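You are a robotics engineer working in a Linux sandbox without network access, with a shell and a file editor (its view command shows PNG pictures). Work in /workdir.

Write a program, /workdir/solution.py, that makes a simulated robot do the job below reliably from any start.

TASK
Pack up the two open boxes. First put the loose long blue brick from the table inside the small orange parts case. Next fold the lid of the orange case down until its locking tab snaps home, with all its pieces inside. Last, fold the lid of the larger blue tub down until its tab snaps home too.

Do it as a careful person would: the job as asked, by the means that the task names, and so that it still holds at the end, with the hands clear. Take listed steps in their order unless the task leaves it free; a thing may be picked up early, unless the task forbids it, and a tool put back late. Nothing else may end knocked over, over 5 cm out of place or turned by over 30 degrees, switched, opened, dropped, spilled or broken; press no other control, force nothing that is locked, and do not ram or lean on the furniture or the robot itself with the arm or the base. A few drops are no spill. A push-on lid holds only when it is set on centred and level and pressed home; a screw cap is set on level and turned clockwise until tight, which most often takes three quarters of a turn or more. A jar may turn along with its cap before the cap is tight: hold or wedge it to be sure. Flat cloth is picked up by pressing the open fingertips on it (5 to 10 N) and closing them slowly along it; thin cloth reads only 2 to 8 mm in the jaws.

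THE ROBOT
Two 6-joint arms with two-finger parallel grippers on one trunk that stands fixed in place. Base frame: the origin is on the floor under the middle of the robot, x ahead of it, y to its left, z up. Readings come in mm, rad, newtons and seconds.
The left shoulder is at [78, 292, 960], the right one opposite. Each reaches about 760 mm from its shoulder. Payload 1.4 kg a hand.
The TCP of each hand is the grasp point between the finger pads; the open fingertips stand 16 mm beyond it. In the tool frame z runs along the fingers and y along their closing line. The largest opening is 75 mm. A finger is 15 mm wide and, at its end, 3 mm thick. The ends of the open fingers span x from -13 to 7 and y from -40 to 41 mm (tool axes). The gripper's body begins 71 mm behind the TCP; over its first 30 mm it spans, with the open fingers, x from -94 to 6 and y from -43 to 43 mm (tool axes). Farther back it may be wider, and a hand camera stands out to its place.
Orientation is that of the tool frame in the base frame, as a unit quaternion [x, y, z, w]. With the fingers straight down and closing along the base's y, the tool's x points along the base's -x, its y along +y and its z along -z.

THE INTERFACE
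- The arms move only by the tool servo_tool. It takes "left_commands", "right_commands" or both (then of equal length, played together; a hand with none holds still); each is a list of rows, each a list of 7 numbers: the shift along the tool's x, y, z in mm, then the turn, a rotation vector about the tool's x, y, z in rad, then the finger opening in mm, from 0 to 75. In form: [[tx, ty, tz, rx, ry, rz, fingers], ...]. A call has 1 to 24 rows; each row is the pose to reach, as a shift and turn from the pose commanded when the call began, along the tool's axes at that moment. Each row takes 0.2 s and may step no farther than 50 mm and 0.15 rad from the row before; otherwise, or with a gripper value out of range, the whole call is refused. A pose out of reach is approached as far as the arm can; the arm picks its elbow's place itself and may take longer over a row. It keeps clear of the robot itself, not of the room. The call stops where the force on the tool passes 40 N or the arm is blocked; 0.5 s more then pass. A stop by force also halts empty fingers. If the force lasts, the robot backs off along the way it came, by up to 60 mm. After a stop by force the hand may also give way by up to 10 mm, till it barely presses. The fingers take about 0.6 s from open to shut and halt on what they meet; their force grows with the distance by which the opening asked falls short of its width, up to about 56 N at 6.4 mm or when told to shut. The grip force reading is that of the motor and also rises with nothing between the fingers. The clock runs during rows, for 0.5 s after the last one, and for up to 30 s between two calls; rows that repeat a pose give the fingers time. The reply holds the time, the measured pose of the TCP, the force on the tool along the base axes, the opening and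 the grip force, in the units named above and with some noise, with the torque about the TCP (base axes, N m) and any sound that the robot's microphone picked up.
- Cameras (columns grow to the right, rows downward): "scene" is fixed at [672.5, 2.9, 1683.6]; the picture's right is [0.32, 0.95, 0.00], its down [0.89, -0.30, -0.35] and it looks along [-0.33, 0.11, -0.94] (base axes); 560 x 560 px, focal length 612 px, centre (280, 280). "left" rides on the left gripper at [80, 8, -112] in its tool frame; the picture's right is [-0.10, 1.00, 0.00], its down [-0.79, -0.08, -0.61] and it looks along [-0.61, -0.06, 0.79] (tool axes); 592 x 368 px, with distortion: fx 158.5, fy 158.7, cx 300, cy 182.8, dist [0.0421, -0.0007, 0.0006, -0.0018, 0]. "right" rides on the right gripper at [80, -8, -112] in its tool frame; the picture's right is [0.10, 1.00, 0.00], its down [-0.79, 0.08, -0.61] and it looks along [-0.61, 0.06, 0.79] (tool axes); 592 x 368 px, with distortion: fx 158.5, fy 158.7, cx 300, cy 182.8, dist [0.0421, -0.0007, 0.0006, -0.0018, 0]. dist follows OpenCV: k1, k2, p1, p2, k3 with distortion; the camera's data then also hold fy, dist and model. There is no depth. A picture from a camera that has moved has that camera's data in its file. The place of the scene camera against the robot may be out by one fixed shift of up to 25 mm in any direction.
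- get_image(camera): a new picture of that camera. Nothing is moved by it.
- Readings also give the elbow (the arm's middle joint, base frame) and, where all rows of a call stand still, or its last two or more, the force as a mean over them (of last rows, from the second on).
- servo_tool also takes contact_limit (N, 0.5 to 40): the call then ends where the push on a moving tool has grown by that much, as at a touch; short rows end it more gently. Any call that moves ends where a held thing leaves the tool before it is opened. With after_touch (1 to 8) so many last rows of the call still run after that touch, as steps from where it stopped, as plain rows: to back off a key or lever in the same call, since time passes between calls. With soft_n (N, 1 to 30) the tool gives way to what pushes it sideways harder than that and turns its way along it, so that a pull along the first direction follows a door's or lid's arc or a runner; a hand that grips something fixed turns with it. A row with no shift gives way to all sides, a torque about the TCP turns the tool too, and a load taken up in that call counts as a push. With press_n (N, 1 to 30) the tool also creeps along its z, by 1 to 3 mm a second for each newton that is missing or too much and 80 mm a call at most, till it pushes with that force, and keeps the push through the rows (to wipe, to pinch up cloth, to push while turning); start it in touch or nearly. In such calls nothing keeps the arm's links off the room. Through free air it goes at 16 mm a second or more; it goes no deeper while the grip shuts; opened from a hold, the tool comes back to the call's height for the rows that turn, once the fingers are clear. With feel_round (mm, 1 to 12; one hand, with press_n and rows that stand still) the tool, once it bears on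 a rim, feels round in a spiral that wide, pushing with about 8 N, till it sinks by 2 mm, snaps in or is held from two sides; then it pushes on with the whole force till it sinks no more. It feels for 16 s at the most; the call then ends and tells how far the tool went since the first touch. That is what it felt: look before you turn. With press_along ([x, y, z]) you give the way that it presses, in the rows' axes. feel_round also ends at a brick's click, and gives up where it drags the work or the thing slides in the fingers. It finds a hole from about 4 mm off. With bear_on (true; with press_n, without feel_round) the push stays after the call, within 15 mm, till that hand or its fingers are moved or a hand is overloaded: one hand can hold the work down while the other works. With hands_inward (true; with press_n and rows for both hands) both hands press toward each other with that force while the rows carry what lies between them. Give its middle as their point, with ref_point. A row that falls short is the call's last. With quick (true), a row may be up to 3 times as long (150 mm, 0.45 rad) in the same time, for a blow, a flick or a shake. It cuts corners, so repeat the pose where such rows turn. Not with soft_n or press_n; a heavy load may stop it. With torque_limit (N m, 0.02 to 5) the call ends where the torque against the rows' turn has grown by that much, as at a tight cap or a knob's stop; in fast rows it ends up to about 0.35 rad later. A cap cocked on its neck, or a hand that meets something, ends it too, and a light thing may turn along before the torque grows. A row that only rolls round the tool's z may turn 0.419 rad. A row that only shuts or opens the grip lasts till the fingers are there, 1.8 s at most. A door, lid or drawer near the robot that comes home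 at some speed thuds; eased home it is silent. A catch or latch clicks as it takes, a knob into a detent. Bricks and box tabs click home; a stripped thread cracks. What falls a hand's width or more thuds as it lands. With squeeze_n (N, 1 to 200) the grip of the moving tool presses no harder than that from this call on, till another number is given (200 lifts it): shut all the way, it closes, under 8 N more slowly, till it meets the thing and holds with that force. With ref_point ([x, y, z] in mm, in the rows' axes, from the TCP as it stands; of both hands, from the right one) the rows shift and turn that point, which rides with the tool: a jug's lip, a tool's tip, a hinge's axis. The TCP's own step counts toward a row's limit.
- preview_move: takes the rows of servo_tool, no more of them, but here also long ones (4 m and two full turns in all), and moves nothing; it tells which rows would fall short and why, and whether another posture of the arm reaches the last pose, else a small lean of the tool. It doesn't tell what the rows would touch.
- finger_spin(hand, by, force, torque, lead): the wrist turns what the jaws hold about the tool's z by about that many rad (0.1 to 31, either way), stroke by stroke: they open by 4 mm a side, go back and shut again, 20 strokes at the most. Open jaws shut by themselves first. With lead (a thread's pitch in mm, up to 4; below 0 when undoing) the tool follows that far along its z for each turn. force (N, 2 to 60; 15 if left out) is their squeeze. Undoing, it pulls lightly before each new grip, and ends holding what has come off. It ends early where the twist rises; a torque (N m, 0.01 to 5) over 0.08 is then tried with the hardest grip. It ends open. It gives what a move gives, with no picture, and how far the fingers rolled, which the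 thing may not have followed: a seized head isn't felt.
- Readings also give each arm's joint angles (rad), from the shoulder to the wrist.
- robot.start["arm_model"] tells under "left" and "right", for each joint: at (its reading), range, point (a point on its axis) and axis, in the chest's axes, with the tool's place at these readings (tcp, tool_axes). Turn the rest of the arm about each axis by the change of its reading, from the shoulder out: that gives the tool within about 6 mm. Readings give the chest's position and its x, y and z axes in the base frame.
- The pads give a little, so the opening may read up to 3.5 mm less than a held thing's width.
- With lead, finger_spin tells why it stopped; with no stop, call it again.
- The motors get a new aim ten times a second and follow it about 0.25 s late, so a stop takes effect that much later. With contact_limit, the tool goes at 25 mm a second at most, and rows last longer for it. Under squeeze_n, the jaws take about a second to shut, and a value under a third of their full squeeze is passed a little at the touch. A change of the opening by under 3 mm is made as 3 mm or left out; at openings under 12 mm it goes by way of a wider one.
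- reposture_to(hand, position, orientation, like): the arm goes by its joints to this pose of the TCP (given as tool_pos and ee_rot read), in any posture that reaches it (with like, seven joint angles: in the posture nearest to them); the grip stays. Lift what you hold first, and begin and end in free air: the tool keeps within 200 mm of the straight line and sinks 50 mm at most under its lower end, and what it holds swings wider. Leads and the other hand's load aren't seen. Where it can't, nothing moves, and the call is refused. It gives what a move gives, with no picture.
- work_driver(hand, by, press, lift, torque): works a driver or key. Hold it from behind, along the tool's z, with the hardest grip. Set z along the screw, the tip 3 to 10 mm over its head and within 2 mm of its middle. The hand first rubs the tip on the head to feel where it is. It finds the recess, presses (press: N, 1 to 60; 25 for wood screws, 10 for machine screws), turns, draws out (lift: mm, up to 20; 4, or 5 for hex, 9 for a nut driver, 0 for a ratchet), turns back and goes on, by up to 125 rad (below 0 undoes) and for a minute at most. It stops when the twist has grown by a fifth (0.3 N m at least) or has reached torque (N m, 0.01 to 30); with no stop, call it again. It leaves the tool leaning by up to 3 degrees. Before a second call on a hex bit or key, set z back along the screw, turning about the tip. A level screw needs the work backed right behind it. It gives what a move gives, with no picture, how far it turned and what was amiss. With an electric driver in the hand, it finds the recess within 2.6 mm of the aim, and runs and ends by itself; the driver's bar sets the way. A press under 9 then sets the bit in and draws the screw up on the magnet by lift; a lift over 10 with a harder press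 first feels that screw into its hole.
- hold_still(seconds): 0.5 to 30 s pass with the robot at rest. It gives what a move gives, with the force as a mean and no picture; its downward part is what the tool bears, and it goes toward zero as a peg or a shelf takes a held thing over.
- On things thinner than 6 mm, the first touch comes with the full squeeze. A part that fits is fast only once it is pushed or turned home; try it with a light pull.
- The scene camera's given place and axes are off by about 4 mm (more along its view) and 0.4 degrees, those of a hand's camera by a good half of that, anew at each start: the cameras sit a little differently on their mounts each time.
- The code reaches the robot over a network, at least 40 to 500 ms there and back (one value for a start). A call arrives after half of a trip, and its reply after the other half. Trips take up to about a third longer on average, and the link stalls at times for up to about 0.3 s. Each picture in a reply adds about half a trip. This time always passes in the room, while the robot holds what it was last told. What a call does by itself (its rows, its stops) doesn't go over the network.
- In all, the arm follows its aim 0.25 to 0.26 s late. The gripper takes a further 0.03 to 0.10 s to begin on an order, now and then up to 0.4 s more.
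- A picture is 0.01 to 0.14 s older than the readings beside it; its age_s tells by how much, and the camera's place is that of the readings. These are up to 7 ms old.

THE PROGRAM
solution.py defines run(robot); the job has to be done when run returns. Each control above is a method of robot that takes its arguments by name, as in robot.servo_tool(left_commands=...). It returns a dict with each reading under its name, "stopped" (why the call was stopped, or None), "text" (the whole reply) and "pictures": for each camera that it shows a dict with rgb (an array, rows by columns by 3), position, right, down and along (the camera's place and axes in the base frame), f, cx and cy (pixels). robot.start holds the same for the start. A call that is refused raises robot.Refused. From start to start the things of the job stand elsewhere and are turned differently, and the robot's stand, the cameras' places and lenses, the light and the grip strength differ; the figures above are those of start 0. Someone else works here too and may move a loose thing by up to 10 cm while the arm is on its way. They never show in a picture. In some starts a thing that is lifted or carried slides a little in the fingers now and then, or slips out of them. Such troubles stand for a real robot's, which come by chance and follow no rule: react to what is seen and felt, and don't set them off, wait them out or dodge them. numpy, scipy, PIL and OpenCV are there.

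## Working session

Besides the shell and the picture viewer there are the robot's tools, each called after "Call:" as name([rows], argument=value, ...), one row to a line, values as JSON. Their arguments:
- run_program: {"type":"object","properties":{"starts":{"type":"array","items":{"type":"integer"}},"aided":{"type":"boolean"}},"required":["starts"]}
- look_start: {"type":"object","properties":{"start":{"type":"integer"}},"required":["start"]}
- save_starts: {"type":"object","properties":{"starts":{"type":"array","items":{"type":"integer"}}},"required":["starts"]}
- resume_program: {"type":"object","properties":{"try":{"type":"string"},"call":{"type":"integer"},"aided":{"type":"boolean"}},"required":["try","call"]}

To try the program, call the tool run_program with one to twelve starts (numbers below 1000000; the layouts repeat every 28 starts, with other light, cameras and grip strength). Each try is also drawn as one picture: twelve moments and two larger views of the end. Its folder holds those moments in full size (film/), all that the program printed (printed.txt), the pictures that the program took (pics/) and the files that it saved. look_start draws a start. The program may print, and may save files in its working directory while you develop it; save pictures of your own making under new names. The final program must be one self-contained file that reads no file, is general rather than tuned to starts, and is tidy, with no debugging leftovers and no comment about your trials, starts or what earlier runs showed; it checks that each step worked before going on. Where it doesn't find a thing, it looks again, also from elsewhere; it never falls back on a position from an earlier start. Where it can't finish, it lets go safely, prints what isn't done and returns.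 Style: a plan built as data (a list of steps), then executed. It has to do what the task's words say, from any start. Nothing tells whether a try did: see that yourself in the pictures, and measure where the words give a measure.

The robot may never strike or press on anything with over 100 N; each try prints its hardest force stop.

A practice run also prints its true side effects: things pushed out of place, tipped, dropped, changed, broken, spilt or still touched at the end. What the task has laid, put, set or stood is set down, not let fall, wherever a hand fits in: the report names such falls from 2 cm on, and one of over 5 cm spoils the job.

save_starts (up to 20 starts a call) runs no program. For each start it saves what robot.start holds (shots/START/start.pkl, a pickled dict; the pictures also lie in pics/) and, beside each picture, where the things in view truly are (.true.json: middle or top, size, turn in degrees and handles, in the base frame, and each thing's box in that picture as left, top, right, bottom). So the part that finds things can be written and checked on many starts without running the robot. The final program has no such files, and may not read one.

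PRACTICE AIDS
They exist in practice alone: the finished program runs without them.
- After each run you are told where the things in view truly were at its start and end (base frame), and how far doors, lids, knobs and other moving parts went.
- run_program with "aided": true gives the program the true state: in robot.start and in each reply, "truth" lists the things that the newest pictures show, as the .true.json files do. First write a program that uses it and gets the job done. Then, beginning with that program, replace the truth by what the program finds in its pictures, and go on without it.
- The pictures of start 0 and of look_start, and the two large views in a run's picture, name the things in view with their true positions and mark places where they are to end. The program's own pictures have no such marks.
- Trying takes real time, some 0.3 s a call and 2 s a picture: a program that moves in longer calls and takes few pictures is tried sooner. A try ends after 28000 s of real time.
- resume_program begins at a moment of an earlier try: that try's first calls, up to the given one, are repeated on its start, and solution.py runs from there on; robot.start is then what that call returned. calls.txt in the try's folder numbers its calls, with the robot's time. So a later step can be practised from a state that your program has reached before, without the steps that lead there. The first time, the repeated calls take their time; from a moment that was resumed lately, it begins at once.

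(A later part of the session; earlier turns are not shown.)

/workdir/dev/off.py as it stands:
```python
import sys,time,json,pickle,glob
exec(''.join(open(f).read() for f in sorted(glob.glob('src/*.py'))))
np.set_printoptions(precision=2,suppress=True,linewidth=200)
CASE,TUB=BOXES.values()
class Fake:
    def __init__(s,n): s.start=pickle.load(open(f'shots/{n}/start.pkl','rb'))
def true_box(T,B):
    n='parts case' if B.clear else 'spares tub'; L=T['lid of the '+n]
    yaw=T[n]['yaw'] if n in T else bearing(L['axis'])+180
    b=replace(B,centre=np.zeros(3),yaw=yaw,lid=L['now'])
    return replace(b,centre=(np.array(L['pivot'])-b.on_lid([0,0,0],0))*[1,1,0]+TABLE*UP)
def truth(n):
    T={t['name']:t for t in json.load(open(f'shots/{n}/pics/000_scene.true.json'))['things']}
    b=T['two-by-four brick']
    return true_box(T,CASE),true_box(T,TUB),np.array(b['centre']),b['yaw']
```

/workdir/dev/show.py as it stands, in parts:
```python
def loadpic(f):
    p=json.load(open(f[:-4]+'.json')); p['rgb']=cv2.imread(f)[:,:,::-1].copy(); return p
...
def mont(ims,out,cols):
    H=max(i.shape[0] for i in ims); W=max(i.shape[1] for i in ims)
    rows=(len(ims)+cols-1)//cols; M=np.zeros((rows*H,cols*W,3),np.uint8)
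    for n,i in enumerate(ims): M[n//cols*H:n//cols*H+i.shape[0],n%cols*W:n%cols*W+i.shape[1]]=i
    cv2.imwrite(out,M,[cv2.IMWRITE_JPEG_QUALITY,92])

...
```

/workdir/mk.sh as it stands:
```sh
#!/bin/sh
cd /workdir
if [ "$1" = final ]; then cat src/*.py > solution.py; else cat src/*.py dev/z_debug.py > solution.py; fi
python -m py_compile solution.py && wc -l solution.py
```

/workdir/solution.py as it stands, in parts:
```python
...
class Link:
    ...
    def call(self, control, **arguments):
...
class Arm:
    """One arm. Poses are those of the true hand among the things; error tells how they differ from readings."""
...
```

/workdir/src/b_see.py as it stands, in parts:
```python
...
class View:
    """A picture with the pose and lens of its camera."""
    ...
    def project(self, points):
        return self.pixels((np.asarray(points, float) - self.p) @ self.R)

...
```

View /workdir/runs/013_start56006/film.png

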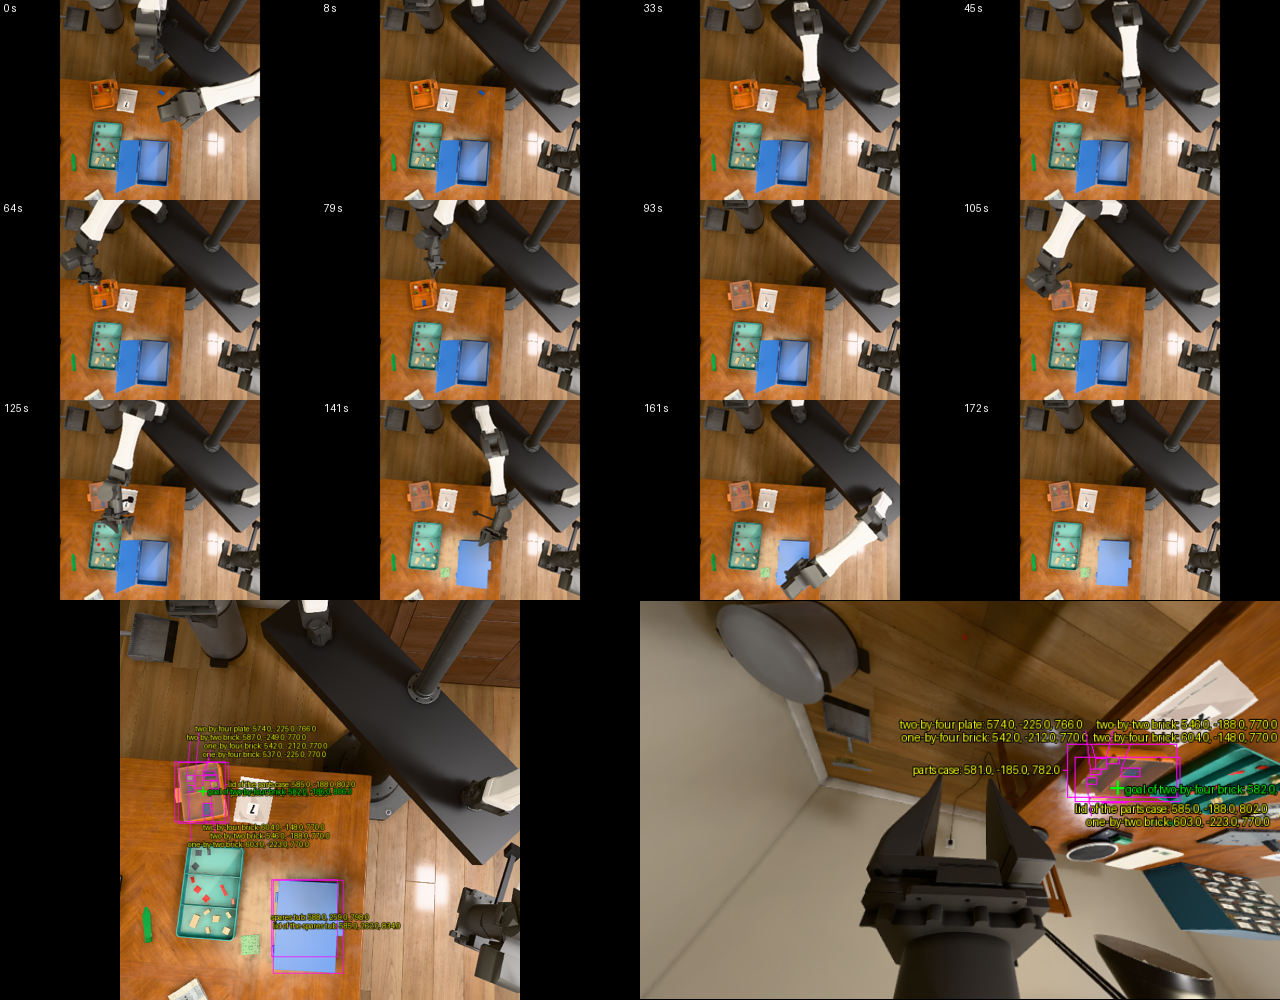

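Call:
run_program(starts=[700012,14013,252014,98015,560016,36417,840018,42019,168020,924021,7022,308023])

```text
start 700012: the program ran to its end; ended at 208 s after 98 calls; force stops 0; side effects: none; picture: runs/014_start700012/film.png
truly, at the start (base frame, mm): two-by-four brick middle [412.0, -40.0, 766.0], turned 133.0 degrees; parts case middle [570.0, -174.0, 782.0], turned 44.0 degrees; lid of the parts case middle [513.0, -115.0, 857.0], turned to 115.0 degrees (shut 0.0, open 115.0); lid of the spares tub middle [666.0, 183.0, 907.0], turned to 115.0 degrees (shut 0.0, open 115.0); empty parts bag middle [491.0, -81.0, 762.0], its own corners [[410.0, -86.0, 761.0], [475.0, -161.0, 760.0], [572.0, -75.0, 763.0], [509.0, -3.0, 761.0]], 100% lying open; one-by-four brick middle [517.0, -200.0, 770.0], turned 128.0 degrees; spares tub middle [588.0, 260.0, 798.0], turned -135.0 degrees; two-by-two brick middle [558.0, -237.0, 770.0], turned 124.0 degrees; one-by-four brick middle [525.0, -189.0, 770.0], turned 136.0 degrees
truly, at the end (base frame, mm): two-by-four brick middle [623.0, -145.0, 770.0], turned -139.0 degrees; parts case middle [586.0, -172.0, 782.0], turned 41.0 degrees; lid of the parts case middle [590.0, -176.0, 802.0], turned to -0.0 degrees (shut 0.0, open 115.0); lid of the spares tub middle [581.0, 263.0, 834.0], turned to -0.0 degrees (shut 0.0, open 115.0); spares tub middle [584.0, 260.0, 798.0], turned -135.0 degrees; one-by-four brick middle [533.0, -196.0, 770.0], turned 125.0 degrees; two-by-two brick middle [572.0, -235.0, 770.0], turned 121.0 degrees; one-by-four brick middle [541.0, -186.0, 770.0], turned 133.0 degrees; two-by-four plate middle [567.0, -208.0, 766.0], turned 46.0 degrees; two-by-two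 brick middle [553.0, -165.0, 770.0], turned 56.0 degrees; one-by-two brick middle [595.0, -216.0, 770.0], turned 66.0 degrees
truly, parts that move: lid of the parts case turns from 0 (shut) to 115 (open) degrees: 115 at the start, -0 to 115 on the way, -0 at the end; lid of the spares tub turns from 0 (shut) to 115 (open) degrees: 115 at the start, -0 to 115 on the way, -0 at the end
The blue brick is in the orange case, and both boxes are snapped shut.

start 14013: the program ran to its end; ended at 218 s after 100 calls; force stops 0; side effects: none; picture: runs/014_start14013/film.png
truly, at the start (base frame, mm): two-by-four brick middle [436.0, 179.0, 766.0], turned 100.0 degrees; parts case middle [574.0, -150.0, 782.0], turned -135.0 degrees; lid of the parts case middle [632.0, -208.0, 857.0], turned to 115.0 degrees (shut 0.0, open 115.0); lid of the spares tub middle [631.0, 218.0, 907.0], turned to 115.0 degrees (shut 0.0, open 115.0); empty parts bag middle [456.0, -46.0, 762.0], its own corners [[375.0, -50.0, 761.0], [440.0, -126.0, 760.0], [536.0, -40.0, 763.0], [474.0, 33.0, 761.0]], 100% lying open; spares tub middle [553.0, 296.0, 798.0], turned -135.0 degrees; one-by-two brick middle [563.0, -107.0, 770.0], turned -110.0 degrees; two-by-two brick middle [585.0, -87.0, 770.0], turned -55.0 degrees; two-by-four plate middle [591.0, -113.0, 766.0], turned -130.0 degrees; two-by-two brick middle [608.0, -155.0, 770.0], turned -120.0 degrees; one-by-four brick middle [619.0, -134.0, 770.0], turned -43.0 degrees; one-by-four brick middle [627.0, -123.0, 770.0], turned -51.0 degrees; one-by-two tile middle [669.0, 129.0, 766.0], turned -119.0 degrees
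truly, at the end (base frame, mm): two-by-four brick middle [558.0, -164.0, 770.0], turned 45.0 degrees; parts case middle [576.0, -148.0, 782.0], turned -135.0 degrees; lid of the parts case middle [573.0, -145.0, 802.0], turned to -0.0 degrees (shut 0.0, open 115.0); lid of the spares tub middle [546.0, 299.0, 834.0], turned to -0.0 degrees (shut 0.0, open 115.0); spares tub middle [549.0, 296.0, 798.0], turned -135.0 degrees
truly, parts that move: lid of the parts case turns from 0 (shut) to 115 (open) degrees: 115 at the start, -0 to 115 on the way, -0 at the end; lid of the spares tub turns from 0 (shut) to 115 (open) degrees: 115 at the start, -0 to 115 on the way, -0 at the end
The blue brick is in the orange case, and both boxes are snapped shut.

start 252014: the program ran to its end; ended at 202 s after 91 calls; force stops 0; side effects: none; picture: runs/014_start252014/film.png
truly, at the start (base frame, mm): two-by-four brick middle [448.0, 30.0, 766.0], turned -54.0 degrees; parts case middle [598.0, -172.0, 782.0], turned 38.0 degrees; lid of the parts case middle [548.0, -108.0, 857.0], turned to 115.0 degrees (shut 0.0, open 115.0); lid of the spares tub middle [666.0, 183.0, 907.0], turned to 115.0 degrees (shut 0.0, open 115.0); empty parts bag middle [491.0, -81.0, 762.0], its own corners [[410.0, -86.0, 761.0], [475.0, -161.0, 760.0], [572.0, -75.0, 763.0], [509.0, -3.0, 761.0]], 100% lying open; spares tub middle [588.0, 260.0, 798.0], turned -135.0 degrees; one-by-four brick middle [543.0, -193.0, 770.0], turned 122.0 degrees; one-by-four brick middle [552.0, -183.0, 770.0], turned 130.0 degrees; two-by-two brick middle [565.0, -163.0, 770.0], turned 53.0 degrees; two-by-four plate middle [577.0, -207.0, 766.0], turned 43.0 degrees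; two-by-two brick middle [581.0, -234.0, 770.0], turned 118.0 degrees; one-by-two brick middle [605.0, -216.0, 770.0], turned 63.0 degrees
truly, at the end (base frame, mm): two-by-four brick middle [638.0, -143.0, 770.0], turned 32.0 degrees; parts case middle [604.0, -170.0, 782.0], turned 43.0 degrees; lid of the parts case middle [607.0, -174.0, 802.0], turned to -0.0 degrees (shut 0.0, open 115.0); lid of the spares tub middle [585.0, 266.0, 834.0], turned to -0.0 degrees (shut 0.0, open 115.0); spares tub middle [588.0, 263.0, 798.0], turned -131.0 degrees; one-by-four brick middle [550.0, -195.0, 770.0], turned 127.0 degrees; two-by-two brick middle [590.0, -234.0, 770.0], turned 122.0 degrees; one-by-four brick middle [558.0, -186.0, 770.0], turned 135.0 degrees; two-by-four plate middle [585.0, -206.0, 766.0], turned 47.0 degrees
truly, parts that move: lid of the parts case turns from 0 (shut) to 115 (open) degrees: 115 at the start, -0 to 115 on the way, -0 at the end; lid of the spares tub turns from 0 (shut) to 115 (open) degrees: 115 at the start, -0 to 115 on the way, -0 at the end
The blue brick is in the orange case, and both boxes are snapped shut.

start 98015: the program ran to its end; ended at 198 s after 106 calls; force stops 0; side effects: none; picture: runs/014_start98015/film.png
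truly, at the start (base frame, mm): two-by-four brick middle [450.0, 105.0, 766.0], turned -13.0 degrees; parts case middle [637.0, -213.0, 782.0], turned 44.0 degrees; lid of the parts case middle [581.0, -154.0, 857.0], turned to 115.0 degrees (shut 0.0, open 115.0); lid of the spares tub middle [701.0, 147.0, 907.0], turned to 115.0 degrees (shut 0.0, open 115.0); empty parts bag middle [527.0, -117.0, 762.0], its own corners [[445.0, -121.0, 761.0], [510.0, -197.0, 760.0], [607.0, -110.0, 763.0], [544.0, -38.0, 761.0]], 100% lying open; one-by-four brick middle [584.0, -239.0, 770.0], turned 128.0 degrees; one-by-four brick middle [592.0, -228.0, 770.0], turned 136.0 degrees; two-by-two brick middle [603.0, -206.0, 770.0], turned 59.0 degrees
truly, at the end (base frame, mm): two-by-four brick middle [691.0, -180.0, 770.0], turned 33.0 degrees; parts case middle [644.0, -209.0, 782.0], turned 43.0 degrees; lid of the parts case middle [648.0, -213.0, 802.0], turned to -0.0 degrees (shut 0.0, open 115.0); lid of the spares tub middle [628.0, 227.0, 834.0], turned to -0.0 degrees (shut 0.0, open 115.0); one-by-four brick middle [591.0, -235.0, 770.0], turned 127.0 degrees; one-by-four brick middle [599.0, -224.0, 770.0], turned 135.0 degrees; two-by-two brick middle [632.0, -272.0, 770.0], turned 123.0 degrees; spares tub middle [631.0, 224.0, 798.0], turned -134.0 degrees; two-by-four plate middle [626.0, -246.0, 766.0], turned 48.0 degrees
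truly, parts that move: lid of the parts case turns from 0 (shut) to 115 (open) degrees: 115 at the start, -0 to 115 on the way, -0 at the end; lid of the spares tub turns from 0 (shut) to 115 (open) degrees: 115 at the start, -0 to 115 on the way, -0 at the end
The blue brick is in the orange case, and both boxes are snapped shut.

start 560016: the program ran to its end; ended at 192 s after 87 calls; force stops 0; side effects: none; picture: runs/014_start560016/film.png
truly, at the start (base frame, mm): two-by-four brick middle [401.0, 179.0, 766.0], turned 119.0 degrees; parts case middle [545.0, -161.0, 782.0], turned -135.0 degrees; lid of the parts case middle [602.0, -219.0, 857.0], turned to 115.0 degrees (shut 0.0, open 115.0); lid of the spares tub middle [631.0, 218.0, 907.0], turned to 115.0 degrees (shut 0.0, open 115.0); empty parts bag middle [456.0, -46.0, 762.0], its own corners [[375.0, -50.0, 761.0], [440.0, -126.0, 760.0], [536.0, -40.0, 763.0], [474.0, 33.0, 761.0]], 100% lying open; one-by-two brick middle [533.0, -119.0, 770.0], turned -110.0 degrees; two-by-two brick middle [555.0, -98.0, 770.0], turned -55.0 degrees; two-by-four plate middle [561.0, -124.0, 766.0], turned -130.0 degrees; two-by-two brick middle [578.0, -167.0, 770.0], turned -120.0 degrees; one-by-four brick middle [589.0, -145.0, 770.0], turned -43.0 degrees; spares tub middle [553.0, 296.0, 798.0], turned -135.0 degrees; one-by-four brick middle [597.0, -134.0, 770.0], turned -51.0 degrees; dark grey one-by-two plate middle [638.0, -15.0, 766.0], turned -125.0 degrees; dark grey two-by-two plate middle [660.0, -32.0, 766.0], turned -131.0 degrees
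truly, at the end (base frame, mm): two-by-four brick middle [527.0, -182.0, 770.0], turned 43.0 degrees; parts case middle [553.0, -161.0, 782.0], turned -135.0 degrees; lid of the parts case middle [549.0, -157.0, 802.0], turned to -0.0 degrees (shut 0.0, open 115.0); lid of the spares tub middle [550.0, 297.0, 834.0], turned to -0.0 degrees (shut 0.0, open 115.0); spares tub middle [554.0, 294.0, 798.0], turned -135.0 degrees
truly, parts that move: lid of the parts case turns from 0 (shut) to 115 (open) degrees: 115 at the start, -0 to 115 on the way, -0 at the end; lid of the spares tub turns from 0 (shut) to 115 (open) degrees: 115 at the start, -0 to 115 on the way, -0 at the end
The blue brick is in the orange case, and both boxes are snapped shut.

start 36417: the program ran to its end; ended at 226 s after 110 calls; force stops 0; side effects: none; picture: runs/014_start36417/film.png
truly, at the start (base frame, mm): two-by-four brick middle [448.0, 200.0, 766.0], turned 18.0 degrees; parts case middle [610.0, -185.0, 782.0], turned -135.0 degrees; lid of the parts case middle [667.0, -243.0, 857.0], turned to 115.0 degrees (shut 0.0, open 115.0); lid of the spares tub middle [666.0, 183.0, 907.0], turned to 115.0 degrees (shut 0.0, open 115.0); empty parts bag middle [491.0, -81.0, 762.0], its own corners [[410.0, -86.0, 761.0], [475.0, -161.0, 760.0], [572.0, -75.0, 763.0], [509.0, -3.0, 761.0]], 100% lying open; one-by-two brick middle [598.0, -143.0, 770.0], turned -110.0 degrees; spares tub middle [588.0, 260.0, 798.0], turned -135.0 degrees; two-by-two brick middle [620.0, -122.0, 770.0], turned -55.0 degrees; two-by-four plate middle [627.0, -148.0, 766.0], turned -130.0 degrees; two-by-two brick middle [644.0, -191.0, 770.0], turned -120.0 degrees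; one-by-four brick middle [654.0, -169.0, 770.0], turned -43.0 degrees; one-by-four brick middle [662.0, -158.0, 770.0], turned -51.0 degrees
truly, at the end (base frame, mm): two-by-four brick middle [586.0, -213.0, 770.0], turned 45.0 degrees; parts case middle [612.0, -187.0, 782.0], turned -134.0 degrees; lid of the parts case middle [608.0, -183.0, 802.0], turned to -0.0 degrees (shut 0.0, open 115.0); lid of the spares tub middle [582.0, 261.0, 834.0], turned to -0.0 degrees (shut 0.0, open 115.0); spares tub middle [585.0, 258.0, 798.0], turned -134.0 degrees
truly, parts that move: lid of the parts case turns from 0 (shut) to 115 (open) degrees: 115 at the start, -0 to 115 on the way, -0 at the end; lid of the spares tub turns from 0 (shut) to 115 (open) degrees: 115 at the start, -0 to 115 on the way, -0 at the end; desk lamp switch slides from 0 (shut) to 2 (open) mm: -0 at the start, -0 to -0 on the way, -0 at the end
put the blue brick into the orange case: the blue brick is not to be seen where it was
The blue brick is in the orange case, and both boxes are snapped shut.

start 840018: the program ran to its end; ended at 202 s after 94 calls; force stops 0; side effects: none; picture: runs/014_start840018/film.png
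truly, at the start (base frame, mm): two-by-four brick middle [338.0, 38.0, 766.0], turned 118.0 degrees; parts case middle [554.0, -126.0, 782.0], turned 56.0 degrees; lid of the parts case middle [487.0, -80.0, 857.0], turned to 115.0 degrees (shut 0.0, open 115.0); lid of the spares tub middle [631.0, 218.0, 907.0], turned to 115.0 degrees (shut 0.0, open 115.0); empty parts bag middle [456.0, -46.0, 762.0], its own corners [[375.0, -51.0, 761.0], [440.0, -126.0, 760.0], [536.0, -40.0, 763.0], [474.0, 32.0, 761.0]], 100% lying open; one-by-four brick middle [508.0, -162.0, 770.0], turned 140.0 degrees; one-by-four brick middle [513.0, -150.0, 770.0], turned 148.0 degrees; two-by-two brick middle [520.0, -127.0, 770.0], turned 71.0 degrees; two-by-four plate middle [544.0, -165.0, 766.0], turned 61.0 degrees; two-by-two brick middle [555.0, -190.0, 770.0], turned 136.0 degrees; one-by-two brick middle [573.0, -166.0, 770.0], turned 81.0 degrees; spares tub middle [553.0, 295.0, 798.0], turned -135.0 degrees
truly, at the end (base frame, mm): two-by-four brick middle [600.0, -95.0, 770.0], turned 56.0 degrees; parts case middle [572.0, -125.0, 782.0], turned 53.0 degrees; lid of the parts case middle [577.0, -128.0, 802.0], turned to -0.0 degrees (shut 0.0, open 115.0); lid of the spares tub middle [557.0, 298.0, 834.0], turned to -0.0 degrees (shut 0.0, open 115.0); spares tub middle [560.0, 295.0, 798.0], turned -134.0 degrees; one-by-four brick middle [518.0, -164.0, 768.0], turned 149.0 degrees; one-by-four brick middle [527.0, -148.0, 770.0], turned 148.0 degrees; two-by-two brick middle [570.0, -189.0, 770.0], turned 136.0 degrees; two-by-four plate middle [559.0, -165.0, 766.0], turned 58.0 degrees; two-by-two brick middle [536.0, -124.0, 770.0], turned 66.0 degrees
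truly, parts that move: lid of the parts case turns from 0 (shut) to 115 (open) degrees: 115 at the start, -0 to 115 on the way, -0 at the end; lid of the spares tub turns from 0 (shut) to 115 (open) degrees: 115 at the start, -0 to 115 on the way, -0 at the end
The blue brick is in the orange case, and both boxes are snapped shut.

start 42019: the program ran to its end; ended at 188 s after 92 calls; force stops 0; side effects: none; picture: runs/014_start42019/film.png
truly, at the start (base frame, mm): two-by-four brick middle [549.0, -2.0, 766.0], turned 87.0 degrees; parts case middle [603.0, -229.0, 782.0], turned 41.0 degrees; lid of the parts case middle [550.0, -168.0, 857.0], turned to 115.0 degrees (shut 0.0, open 115.0); lid of the spares tub middle [666.0, 112.0, 907.0], turned to 115.0 degrees (shut 0.0, open 115.0); empty parts bag middle [491.0, -152.0, 762.0], its own corners [[410.0, -157.0, 761.0], [475.0, -232.0, 760.0], [572.0, -146.0, 763.0], [509.0, -73.0, 761.0]], 100% lying open; one-by-four brick middle [549.0, -253.0, 770.0], turned 125.0 degrees; one-by-four brick middle [558.0, -243.0, 770.0], turned 133.0 degrees; two-by-two brick middle [570.0, -222.0, 770.0], turned 56.0 degrees; two-by-four plate middle [584.0, -265.0, 766.0], turned 46.0 degrees; two-by-two brick middle [588.0, -292.0, 770.0], turned 121.0 degrees; one-by-two brick middle [612.0, -273.0, 770.0], turned 66.0 degrees; spares tub middle [588.0, 189.0, 798.0], turned -135.0 degrees
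truly, at the end (base frame, mm): two-by-four brick middle [660.0, -204.0, 770.0], turned 133.0 degrees; parts case middle [622.0, -231.0, 782.0], turned 40.0 degrees; lid of the parts case middle [625.0, -235.0, 802.0], turned to -0.0 degrees (shut 0.0, open 115.0); lid of the spares tub middle [602.0, 191.0, 834.0], turned to -0.0 degrees (shut 0.0, open 115.0); one-by-four brick middle [569.0, -255.0, 770.0], turned 121.0 degrees; empty parts bag middle [491.0, -152.0, 762.0], its own corners [[410.0, -157.0, 761.0], [475.0, -232.0, 760.0], [572.0, -146.0, 763.0], [509.0, -73.0, 761.0]], 100% lying open; one-by-four brick middle [579.0, -244.0, 770.0], turned 134.0 degrees; two-by-two brick middle [607.0, -292.0, 770.0], turned 122.0 degrees; two-by-four plate middle [602.0, -266.0, 766.0], turned 44.0 degrees; two-by-two brick middle [589.0, -222.0, 770.0], turned 55.0 degrees; one-by-two brick middle [632.0, -276.0, 770.0], turned 61.0 degrees
truly, parts that move: lid of the parts case turns from 0 (shut) to 115 (open) degrees: 115 at the start, -0 to 115 on the way, -0 at the end; lid of the spares tub turns from 0 (shut) to 115 (open) degrees: 115 at the start, -0 to 115 on the way, -0 at the end
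The blue brick is in the orange case, and both boxes are snapped shut.

start 168020: the program ran to its end; ended at 202 s after 106 calls; force stops 0; side effects: none; picture: runs/014_start168020/film.png
truly, at the start (base frame, mm): two-by-four brick middle [398.0, 158.0, 766.0], turned -132.0 degrees; parts case middle [610.0, -256.0, 782.0], turned -135.0 degrees; lid of the parts case middle [667.0, -314.0, 857.0], turned to 115.0 degrees (shut 0.0, open 115.0); lid of the spares tub middle [666.0, 112.0, 907.0], turned to 115.0 degrees (shut 0.0, open 115.0); empty parts bag middle [491.0, -152.0, 762.0], its own corners [[410.0, -157.0, 761.0], [475.0, -232.0, 760.0], [572.0, -146.0, 763.0], [509.0, -73.0, 761.0]], 100% lying open; one-by-two brick middle [598.0, -213.0, 770.0], turned -110.0 degrees; two-by-two brick middle [620.0, -193.0, 770.0], turned -55.0 degrees; two-by-four plate middle [627.0, -219.0, 766.0], turned -130.0 degrees; two-by-two brick middle [644.0, -262.0, 770.0], turned -120.0 degrees; one-by-four brick middle [654.0, -240.0, 770.0], turned -43.0 degrees
truly, at the end (base frame, mm): two-by-four brick middle [586.0, -287.0, 770.0], turned -137.0 degrees; parts case middle [615.0, -256.0, 782.0], turned -135.0 degrees; lid of the parts case middle [612.0, -253.0, 802.0], turned to -0.0 degrees (shut 0.0, open 115.0); lid of the spares tub middle [599.0, 195.0, 834.0], turned to -0.0 degrees (shut 0.0, open 115.0); empty parts bag middle [491.0, -152.0, 762.0], its own corners [[410.0, -157.0, 761.0], [475.0, -232.0, 760.0], [572.0, -146.0, 763.0], [509.0, -73.0, 761.0]], 100% lying open; one-by-two brick middle [605.0, -215.0, 770.0], turned -110.0 degrees; spares tub middle [602.0, 192.0, 798.0], turned -133.0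 degrees
truly, parts that move: lid of the parts case turns from 0 (shut) to 115 (open) degrees: 115 at the start, -0 to 115 on the way, -0 at the end; lid of the spares tub turns from 0 (shut) to 115 (open) degrees: 115 at the start, -0 to 115 on the way, -0 at the end
The blue brick is in the orange case, and both boxes are snapped shut.

start 924021: the program ran to its end; ended at 195 s after 88 calls; force stops 0; side effects: none; picture: runs/014_start924021/film.png
truly, at the start (base frame, mm): two-by-four brick middle [414.0, 33.0, 766.0], turned -4.0 degrees; parts case middle [575.0, -177.0, 782.0], turned 35.0 degrees; lid of the parts case middle [529.0, -110.0, 857.0], turned to 115.0 degrees (shut 0.0, open 115.0); lid of the spares tub middle [666.0, 183.0, 907.0], turned to 115.0 degrees (shut 0.0, open 115.0); empty parts bag middle [491.0, -81.0, 762.0], its own corners [[410.0, -86.0, 761.0], [475.0, -161.0, 760.0], [572.0, -75.0, 763.0], [509.0, -3.0, 761.0]], 100% lying open; one-by-four brick middle [519.0, -194.0, 770.0], turned 119.0 degrees; one-by-four brick middle [528.0, -185.0, 770.0], turned 127.0 degrees; two-by-two brick middle [543.0, -166.0, 770.0], turned 50.0 degrees; spares tub middle [588.0, 260.0, 798.0], turned -135.0 degrees; two-by-four plate middle [552.0, -210.0, 766.0], turned 40.0 degrees; two-by-two brick middle [554.0, -237.0, 770.0], turned 115.0 degrees; one-by-two brick middle [579.0, -221.0, 770.0], turned 60.0 degrees
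truly, at the end (base frame, mm): two-by-four brick middle [618.0, -155.0, 770.0], turned 35.0 degrees; parts case middle [585.0, -172.0, 782.0], turned 34.0 degrees; lid of the parts case middle [588.0, -177.0, 802.0], turned to -0.0 degrees (shut 0.0, open 115.0); lid of the spares tub middle [585.0, 260.0, 834.0], turned to -0.0 degrees (shut 0.0, open 115.0); one-by-four brick middle [529.0, -189.0, 770.0], turned 118.0 degrees; two-by-two brick middle [564.0, -232.0, 770.0], turned 114.0 degrees; spares tub middle [588.0, 257.0, 798.0], turned -134.0 degrees; one-by-four brick middle [538.0, -180.0, 770.0], turned 126.0 degrees; two-by-four plate middle [562.0, -206.0, 766.0], turned 39.0 degrees; one-by-two brick middle [589.0, -216.0, 770.0], turned 59.0 degrees; two-by-two brick middle [553.0, -161.0, 770.0], turned 49.0 degrees
truly, parts that move: lid of the parts case turns from 0 (shut) to 115 (open) degrees: 115 at the start, -0 to 115 on the way, -0 at the end; lid of the spares tub turns from 0 (shut) to 115 (open) degrees: 115 at the start, -0 to 115 on the way, -0 at the end; desk lamp switch slides from 0 (shut) to 2 (open) mm: -0 at the start, -0 to -0 on the way, -0 at the end
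The blue brick is in the orange case, and both boxes are snapped shut.

start 7022: the program ran to its end; ended at 168 s after 82 calls; force stops 0; side effects: none; picture: runs/014_start7022/film.png
truly, at the start (base frame, mm): two-by-four brick middle [374.0, -2.0, 766.0], turned -151.0 degrees; parts case middle [610.0, -185.0, 782.0], turned -135.0 degrees; lid of the parts case middle [667.0, -243.0, 857.0], turned to 115.0 degrees (shut 0.0, open 115.0); lid of the spares tub middle [666.0, 183.0, 907.0], turned to 115.0 degrees (shut 0.0, open 115.0); empty parts bag middle [491.0, -81.0, 762.0], its own corners [[410.0, -86.0, 761.0], [475.0, -161.0, 760.0], [572.0, -75.0, 763.0], [509.0, -3.0, 761.0]], 100% lying open; spares tub middle [588.0, 260.0, 798.0], turned -135.0 degrees; one-by-two brick middle [598.0, -143.0, 770.0], turned -110.0 degrees; two-by-two brick middle [620.0, -122.0, 770.0], turned -55.0 degrees
truly, at the end (base frame, mm): two-by-four brick middle [594.0, -211.0, 770.0], turned -134.0 degrees; parts case middle [618.0, -186.0, 782.0], turned -134.0 degrees; lid of the parts case middle [614.0, -183.0, 802.0], turned to -0.0 degrees (shut 0.0, open 115.0); lid of the spares tub middle [588.0, 262.0, 834.0], turned to -0.0 degrees (shut 0.0, open 115.0); spares tub middle [591.0, 259.0, 798.0], turned -134.0 degrees
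truly, parts that move: lid of the parts case turns from 0 (shut) to 115 (open) degrees: 115 at the start, -0 to 115 on the way, -0 at the end; lid of the spares tub turns from 0 (shut) to 115 (open) degrees: 115 at the start, -0 to 115 on the way, -0 at the end
The blue brick is in the orange case, and both boxes are snapped shut.

start 308023: the program ran to its end; ended at 200 s after 101 calls; force stops 0; side effects: none; picture: runs/014_start308023/film.png
truly, at the start (base frame, mm): two-by-four brick middle [442.0, 2.0, 766.0], turned -106.0 degrees; parts case middle [610.0, -185.0, 782.0], turned -135.0 degrees; lid of the parts case middle [667.0, -243.0, 857.0], turned to 115.0 degrees (shut 0.0, open 115.0); lid of the spares tub middle [666.0, 183.0, 907.0], turned to 115.0 degrees (shut 0.0, open 115.0); empty parts bag middle [491.0, -81.0, 762.0], its own corners [[410.0, -86.0, 761.0], [475.0, -161.0, 760.0], [572.0, -75.0, 763.0], [509.0, -3.0, 761.0]], 100% lying open; one-by-two brick middle [598.0, -143.0, 770.0], turned -110.0 degrees; two-by-two brick middle [620.0, -122.0, 770.0], turned -55.0 degrees; two-by-four plate middle [627.0, -148.0, 766.0], turned -130.0 degrees; two-by-two brick middle [644.0, -191.0, 770.0], turned -120.0 degrees; one-by-four brick middle [654.0, -169.0, 770.0], turned -43.0 degrees; one-by-four brick middle [662.0, -158.0, 770.0], turned -51.0 degrees; spares tub middle [588.0, 260.0, 798.0], turned -135.0 degrees
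truly, at the end (base frame, mm): two-by-four brick middle [588.0, -210.0, 770.0], turned -56.0 degrees; parts case middle [614.0, -188.0, 782.0], turned -135.0 degrees; lid of the parts case middle [611.0, -184.0, 802.0], turned to -0.0 degrees (shut 0.0, open 115.0); lid of the spares tub middle [582.0, 260.0, 834.0], turned to -0.0 degrees (shut 0.0, open 115.0); spares tub middle [586.0, 257.0, 798.0], turned -134.0 degrees
truly, parts that move: lid of the parts case turns from 0 (shut) to 115 (open) degrees: 115 at the start, -0 to 115 on the way, -0 at the end; lid of the spares tub turns from 0 (shut) to 115 (open) degrees: 115 at the start, -0 to 115 on the way, -0 at the end
put the blue brick into the orange case: the blue brick is not to be seen where it was
The blue brick is in the orange case, and both boxes are snapped shut.
```

```bash
cd /workdir && for s in 36417 308023 840018; do ls runs/014_start$s/pics | grep png | grep -v ^000 | sed 's/.png//' | tr '\n' ' '; echo; done; grep -n -i 'click\|thud' runs/014_start840018/calls.txt | cut -c1-200; cat > /tmp/m.py <<'E'
exec(open('dev/off.py').read()); exec(open('dev/show.py').read())
ims=[]
for s in (36417,308023):
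    F=[f for f in sorted(glob.glob(f'runs/014_start{s}/pics/*.png')) if '/000' not in f]
    k=[i for i,f in enumerate(F) if 'scene' in f][1]
    ims.append(cv2.resize(cv2.imread(F[k-1])[80:240,215:375],(380,380),interpolation=cv2.INTER_CUBIC))
d='runs/014_start840018'
for f in [f for f in sorted(glob.glob(d+'/pics/*scene.png')) if '/000' not in f]:
    v=View(loadpic(f)); u=v.project([525,-155,770]).astype(int)
    im=np.pad(cv2.imread(f),((50,50),(50,50),(0,0)))[u[1]+10:u[1]+90,u[0]+10:u[0]+90]
    ims.append(cv2.resize(im,(380,380),interpolation=cv2.INTER_CUBIC))
mont(ims,'v/g.jpg',5)
E
python /tmp/m.py
```

```text
004_scene 007_right 012_right 017_right 024_right 032_scene 035_right 040_right 045_right 051_right 056_right 067_right 069_right 086_scene 088_right 104_right 121_scene 123_left 
005_scene 009_right 016_right 021_right 027_scene 031_right 035_right 039_right 046_right 058_right 060_right 075_scene 077_right 095_right 110_scene 112_left 
006_scene 010_right 015_right 021_right 029_right 035_right 047_right 049_right 065_scene 067_right 086_right 102_scene 104_left 
```

View /workdir/v/g.jpg

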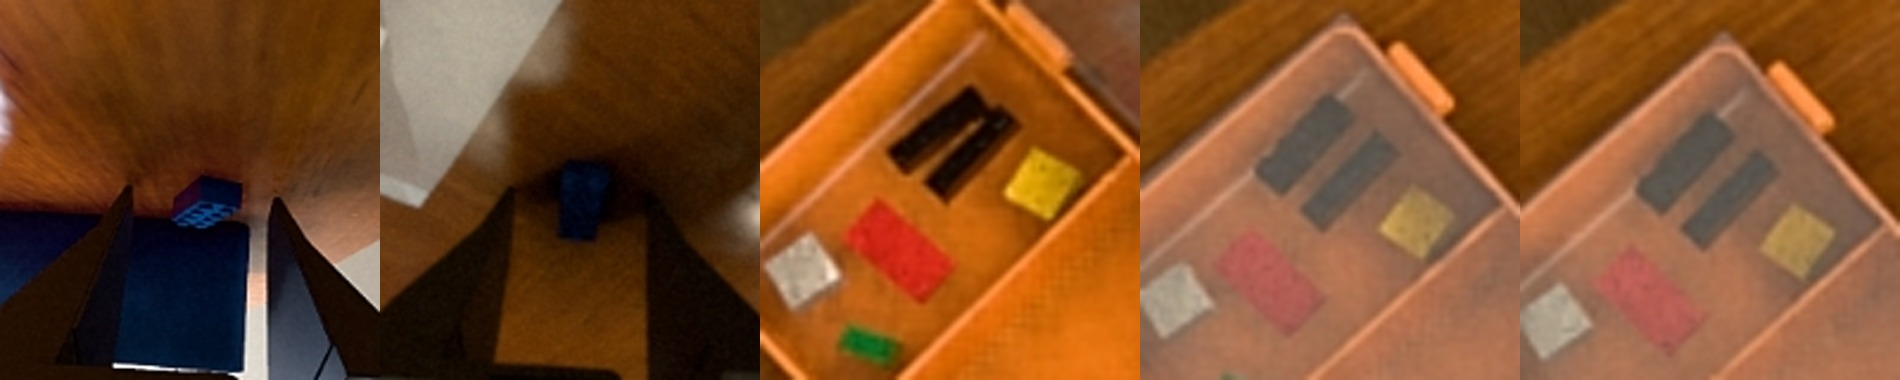

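```bash
cd /workdir && ls runs/014_start840018/film; sed -n 40,66p runs/014_start840018/calls.txt | cut -c1-110 | tr '\n' '|' | cut -c1-1200; echo; sed -n '/STEP fold down the lid of the orange/,/PIC scene/p' runs/012_start75/debug.txt | cut -c1-165; python -c "
import cv2,numpy as np
ims=[cv2.resize(cv2.imread('runs/014_start840018/pics/%s_right.png'%k)[0:200,170:450],None,fx=2,fy=2,interpolation=cv2.INTER_CUBIC) for k in ('010','049')]
cv2.imwrite('v/g.jpg',np.hstack(ims))"
```

```text
00_0s.png
01_10s.png
02_35s.png
03_47s.png
04_67s.png
05_83s.png
06_102s.png
07_118s.png
08_139s.png
09_157s.png
10_186s.png
11_202s.png
40 83.1 s servo_tool|41 85.0 s servo_tool|42 86.7 s servo_tool|43 88.5 s servo_tool|44 92.4 s servo_tool|45 96.4 s servo_tool|46 97.7 s servo_tool|47 99.9 s servo_tool|48 101.7 s servo_tool|49 105.7 s servo_tool|50 107.0 s servo_tool|51 107.2 s get_image|52 112.2 s servo_tool|53 112.5 s get_image|54 118.0 s servo_tool|55 119.0 s servo_tool|56 120.5 s servo_tool|57 121.5 s servo_tool|58 122.8 s servo_tool|59 123.9 s servo_tool|60 125.1 s servo_tool|61 126.6 s servo_tool|62 128.0 s servo_tool|63 129.7 s servo_tool|64 132.0 s servo_tool|65 133.6 s servo_tool|66 137.6 s servo_tool|

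STEP fold down the lid of the orange case
 37 t=70.0 r fold_lid>face>peer>travel n=1 tip=[ 582.2 -234.8  878.9] lag=[-1.9  0.9 -7.1] [ 0.1  0.7 -0.4] F=[-0.3, 0.1, -1.8] op=42.8/0.0
 38 PIC right fold_lid>face>align 
       hand_error [-0.8  4.  -0.8] [-10.6   9.4 -10.3] share=0.99
 39 t=76.9 r fold_lid>travel n=16 tip=[ 437.  -237.9  880.2] lag=[-1.3 -0.  -1.2] [ 0.4  0.5 -0.1] F=[4.0, -2.0, 0.1] op=59.8/0.1
 40 t=78.9 r fold_lid>travel n=7 tip=[ 459.7 -206.4  904. ] lag=[-0.7 -1.1 -3. ] [-0.3  0.8  0.1] F=[4.2, -0.5, 0.1] op=59.8/0.0
 41 t=80.6 r fold_lid n=5 tip=[ 499.  -187.5  876.8] lag=[-3.3 -1.9 -0.5] [-0.3  0.4  0.2] F=[-4.2, -2.1, 1.8] op=59.8/0.0
 42 t=82.2 r fold_lid>grip n=3 tip=[ 498.7 -187.2  876.4] lag=[-3.6 -1.6 -0.9] [-0.2  0.5  0.3] F=[-2.2, -1.6, 1.0] op=2.5/52.6
 43 t=86.0 r fold_lid n=16 tip=[ 527.3 -219.4  879.7] lag=[-3.7 -0.9 -3.1] [-0.8  0.2 -0.2] F=[-5.9, 1.5, -0.1] op=2.5/53.1
 44 t=89.8 r fold_lid n=16 tip=[ 556.1 -249.5  862.9] lag=[-1.3 -0.8 -2.2] [-1.3 -0.3 -0.4] F=[-5.7, 2.7, -1.5] op=2.5/52.8
 45 t=91.0 r fold_lid n=3 tip=[ 560.8 -254.3  857.3] lag=[-0.9 -0.8 -2.4] [-1.4 -0.2 -0.3] F=[-5.9, 4.2, -1.0] op=2.5/52.8
 46 t=93.9 r fold_lid n=11 tip=[ 567.8 -260.1  831.8] lag=[-0.3  0.9  2.2] [-0.7  0.2 -0.2] F=[-5.7, 5.1, 1.0] op=40.3/0.1
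 47 t=95.5 r fold_lid n=5 tip=[ 549.3 -307.   866. ] lag=[-0.4  0.5  3.6] [-0.6 -0.2 -0.1] F=[-2.5, 2.0, 0.2] op=40.3/0.1
 48 t=99.5 r fold_lid>look_over>park>park n=16 tip=[ 297.  -410.4  970.3] lag=[ 3.5 -0.7 -0.6] [ 0.  -0.1  0.7] F=[4.8, -1.9, 1.8] op=40.3/0.0
 49 t=100.3 r fold_lid>look_over>park>park n=1 tip=[ 275.7 -413.5  973.7] lag=[ 2.4  0.2 -0.5] [ 0.2 -0.1  0.6] F=[1.3, -1.4, 0.3] op=40.3/0.0
 50 PIC scene fold_lid>look_over 
```

View /workdir/v/g.jpg

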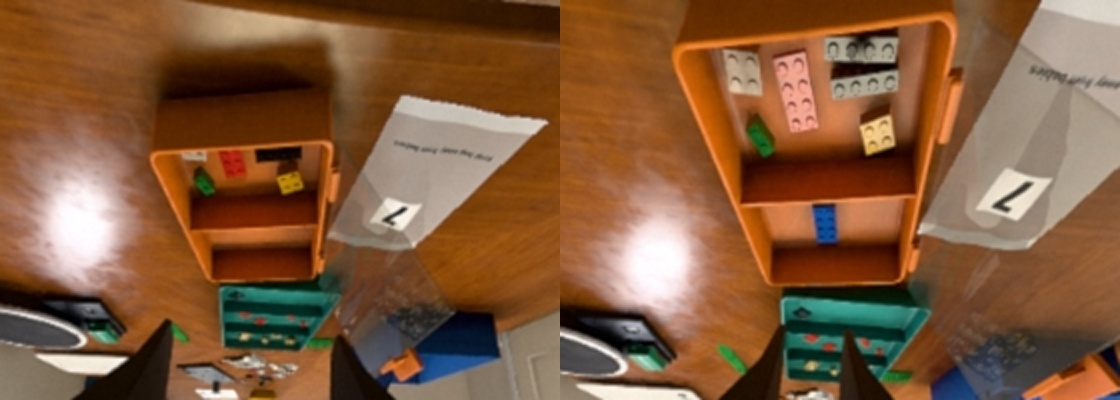

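```bash
cd /workdir && cat > dev/probe.py <<'E'

# ---- probe: the true state in the middle of a fold (debug build only)
_move = Arm.move
def move(self, *poses, step=12.0):
    if inspect.stack(0)[1].function == 'fold_lid' and len(poses) > 1:
        for part in (poses[:3], poses[3:5], poses[5:]) if len(poses) > 3 else (poses[:1], poses[1:]):
            _move(self, *part, step=step); self.link.call('get_image', camera='scene')
    else:
        _move(self, *poses, step=step)
Arm.move = move
E
./mk.sh; cat dev/probe.py >> solution.py
```

```text
1333 solution.py
```

Call:
run_program(starts=[840018,42019,28000], aided=true)

```text
start 840018: the program ran to its end; ended at 206 s after 108 calls; force stops 0; side effects: none; picture: runs/015_start840018/film.png
truly, at the start (base frame, mm): two-by-four brick middle [338.0, 38.0, 766.0], turned 118.0 degrees; parts case middle [554.0, -126.0, 782.0], turned 56.0 degrees; lid of the parts case middle [487.0, -80.0, 857.0], turned to 115.0 degrees (shut 0.0, open 115.0); lid of the spares tub middle [631.0, 218.0, 907.0], turned to 115.0 degrees (shut 0.0, open 115.0); empty parts bag middle [456.0, -46.0, 762.0], its own corners [[375.0, -51.0, 761.0], [440.0, -126.0, 760.0], [536.0, -40.0, 763.0], [474.0, 32.0, 761.0]], 100% lying open; one-by-four brick middle [508.0, -162.0, 770.0], turned 140.0 degrees; one-by-four brick middle [513.0, -150.0, 770.0], turned 148.0 degrees; two-by-two brick middle [520.0, -127.0, 770.0], turned 71.0 degrees; two-by-four plate middle [544.0, -165.0, 766.0], turned 61.0 degrees; two-by-two brick middle [555.0, -190.0, 770.0], turned 136.0 degrees; one-by-two brick middle [573.0, -166.0, 770.0], turned 81.0 degrees; spares tub middle [553.0, 295.0, 798.0], turned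 -135.0 degrees
truly, at the end (base frame, mm): two-by-four brick middle [596.0, -96.0, 770.0], turned 54.0 degrees; parts case middle [574.0, -125.0, 782.0], turned 53.0 degrees; lid of the parts case middle [578.0, -128.0, 802.0], turned to -0.0 degrees (shut 0.0, open 115.0); lid of the spares tub middle [558.0, 297.0, 834.0], turned to -0.0 degrees (shut 0.0, open 115.0); spares tub middle [561.0, 294.0, 798.0], turned -134.0 degrees; one-by-four brick middle [524.0, -161.0, 770.0], turned 141.0 degrees; one-by-four brick middle [528.0, -147.0, 770.0], turned 144.0 degrees; two-by-two brick middle [577.0, -189.0, 770.0], turned 150.0 degrees; two-by-four plate middle [560.0, -164.0, 766.0], turned 59.0 degrees; two-by-two brick middle [537.0, -123.0, 770.0], turned 65.0 degrees
truly, parts that move: lid of the parts case turns from 0 (shut) to 115 (open) degrees: 115 at the start, -0 to 115 on the way, -0 at the end; lid of the spares tub turns from 0 (shut) to 115 (open) degrees: 115 at the start, -0 to 115 on the way, -0 at the end
The blue brick is in the orange case, and both boxes are snapped shut.

start 42019: the program ran to its end; ended at 200 s after 108 calls; force stops 0; side effects: none; picture: runs/015_start42019/film.png
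truly, at the start (base frame, mm): two-by-four brick middle [549.0, -2.0, 766.0], turned 87.0 degrees; parts case middle [603.0, -229.0, 782.0], turned 41.0 degrees; lid of the parts case middle [550.0, -168.0, 857.0], turned to 115.0 degrees (shut 0.0, open 115.0); lid of the spares tub middle [666.0, 112.0, 907.0], turned to 115.0 degrees (shut 0.0, open 115.0); empty parts bag middle [491.0, -152.0, 762.0], its own corners [[410.0, -157.0, 761.0], [475.0, -232.0, 760.0], [572.0, -146.0, 763.0], [509.0, -73.0, 761.0]], 100% lying open; one-by-four brick middle [549.0, -253.0, 770.0], turned 125.0 degrees; one-by-four brick middle [558.0, -243.0, 770.0], turned 133.0 degrees; two-by-two brick middle [570.0, -222.0, 770.0], turned 56.0 degrees; two-by-four plate middle [584.0, -265.0, 766.0], turned 46.0 degrees; two-by-two brick middle [588.0, -292.0, 770.0], turned 121.0 degrees; one-by-two brick middle [612.0, -273.0, 770.0], turned 66.0 degrees; spares tub middle [588.0, 189.0, 798.0], turned -135.0 degrees
truly, at the end (base frame, mm): two-by-four brick middle [654.0, -211.0, 770.0], turned 131.0 degrees; parts case middle [616.0, -232.0, 782.0], turned 40.0 degrees; lid of the parts case middle [620.0, -236.0, 802.0], turned to -0.0 degrees (shut 0.0, open 115.0); lid of the spares tub middle [595.0, 194.0, 834.0], turned to -0.0 degrees (shut 0.0, open 115.0); one-by-four brick middle [561.0, -253.0, 770.0], turned 124.0 degrees; one-by-four brick middle [571.0, -244.0, 770.0], turned 133.0 degrees; empty parts bag middle [491.0, -152.0, 762.0], its own corners [[410.0, -157.0, 761.0], [475.0, -232.0, 760.0], [572.0, -146.0, 763.0], [509.0, -73.0, 761.0]], 100% lying open; two-by-two brick middle [601.0, -293.0, 770.0], turned 119.0 degrees; two-by-four plate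 middle [597.0, -267.0, 766.0], turned 47.0 degrees; two-by-two brick middle [583.0, -223.0, 770.0], turned 56.0 degrees; one-by-two brick middle [625.0, -274.0, 770.0], turned 66.0 degrees; spares tub middle [599.0, 191.0, 798.0], turned -132.0 degrees
truly, parts that move: lid of the parts case turns from 0 (shut) to 115 (open) degrees: 115 at the start, -0 to 115 on the way, -0 at the end; lid of the spares tub turns from 0 (shut) to 115 (open) degrees: 115 at the start, -0 to 115 on the way, -0 at the end
The blue brick is in the orange case, and both boxes are snapped shut.

start 28000: the program ran to its end; ended at 198 s after 117 calls; force stops 1, the hardest at 40 N; side effects: none; picture: runs/015_start28000/film.png
truly, at the start (base frame, mm): two-by-four brick middle [377.0, 69.0, 766.0], turned 141.0 degrees; parts case middle [577.0, -125.0, 782.0], turned 48.0 degrees; lid of the parts case middle [516.0, -71.0, 857.0], turned to 115.0 degrees (shut 0.0, open 115.0); lid of the spares tub middle [631.0, 218.0, 907.0], turned to 115.0 degrees (shut 0.0, open 115.0); empty parts bag middle [456.0, -46.0, 762.0], its own corners [[375.0, -51.0, 761.0], [440.0, -126.0, 760.0], [536.0, -40.0, 763.0], [474.0, 32.0, 761.0]], 100% lying open; one-by-four brick middle [527.0, -155.0, 770.0], turned 132.0 degrees; one-by-four brick middle [534.0, -144.0, 770.0], turned 140.0 degrees; two-by-two brick middle [543.0, -122.0, 770.0], turned 63.0 degrees; spares tub middle [553.0, 295.0, 798.0], turned -135.0 degrees; two-by-four plate middle [563.0, -163.0, 766.0], turned 53.0 degrees; two-by-two brick middle [571.0, -189.0, 770.0], turned 128.0 degrees; one-by-two brick middle [592.0, -167.0, 770.0], turned 73.0 degrees
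truly, at the end (base frame, mm): two-by-four brick middle [614.0, -83.0, 770.0], turned 41.0 degrees; parts case middle [583.0, -117.0, 782.0], turned 51.0 degrees; lid of the parts case middle [587.0, -120.0, 802.0], turned to -0.0 degrees (shut 0.0, open 115.0); lid of the spares tub middle [539.0, 299.0, 834.0], turned to -0.0 degrees (shut 0.0, open 115.0); spares tub middle [542.0, 296.0, 798.0], turned -132.0 degrees; one-by-four brick middle [534.0, -151.0, 770.0], turned 133.0 degrees; one-by-four brick middle [541.0, -138.0, 770.0], turned 143.0 degrees; two-by-two brick middle [581.0, -181.0, 770.0], turned 133.0 degrees
truly, parts that move: lid of the parts case turns from 0 (shut) to 115 (open) degrees: 115 at the start, -0 to 115 on the way, -0 at the end; lid of the spares tub turns from 0 (shut) to 115 (open) degrees: 115 at the start, -0 to 115 on the way, -0 at the end
The blue brick is in the orange case, and both boxes are snapped shut.
```

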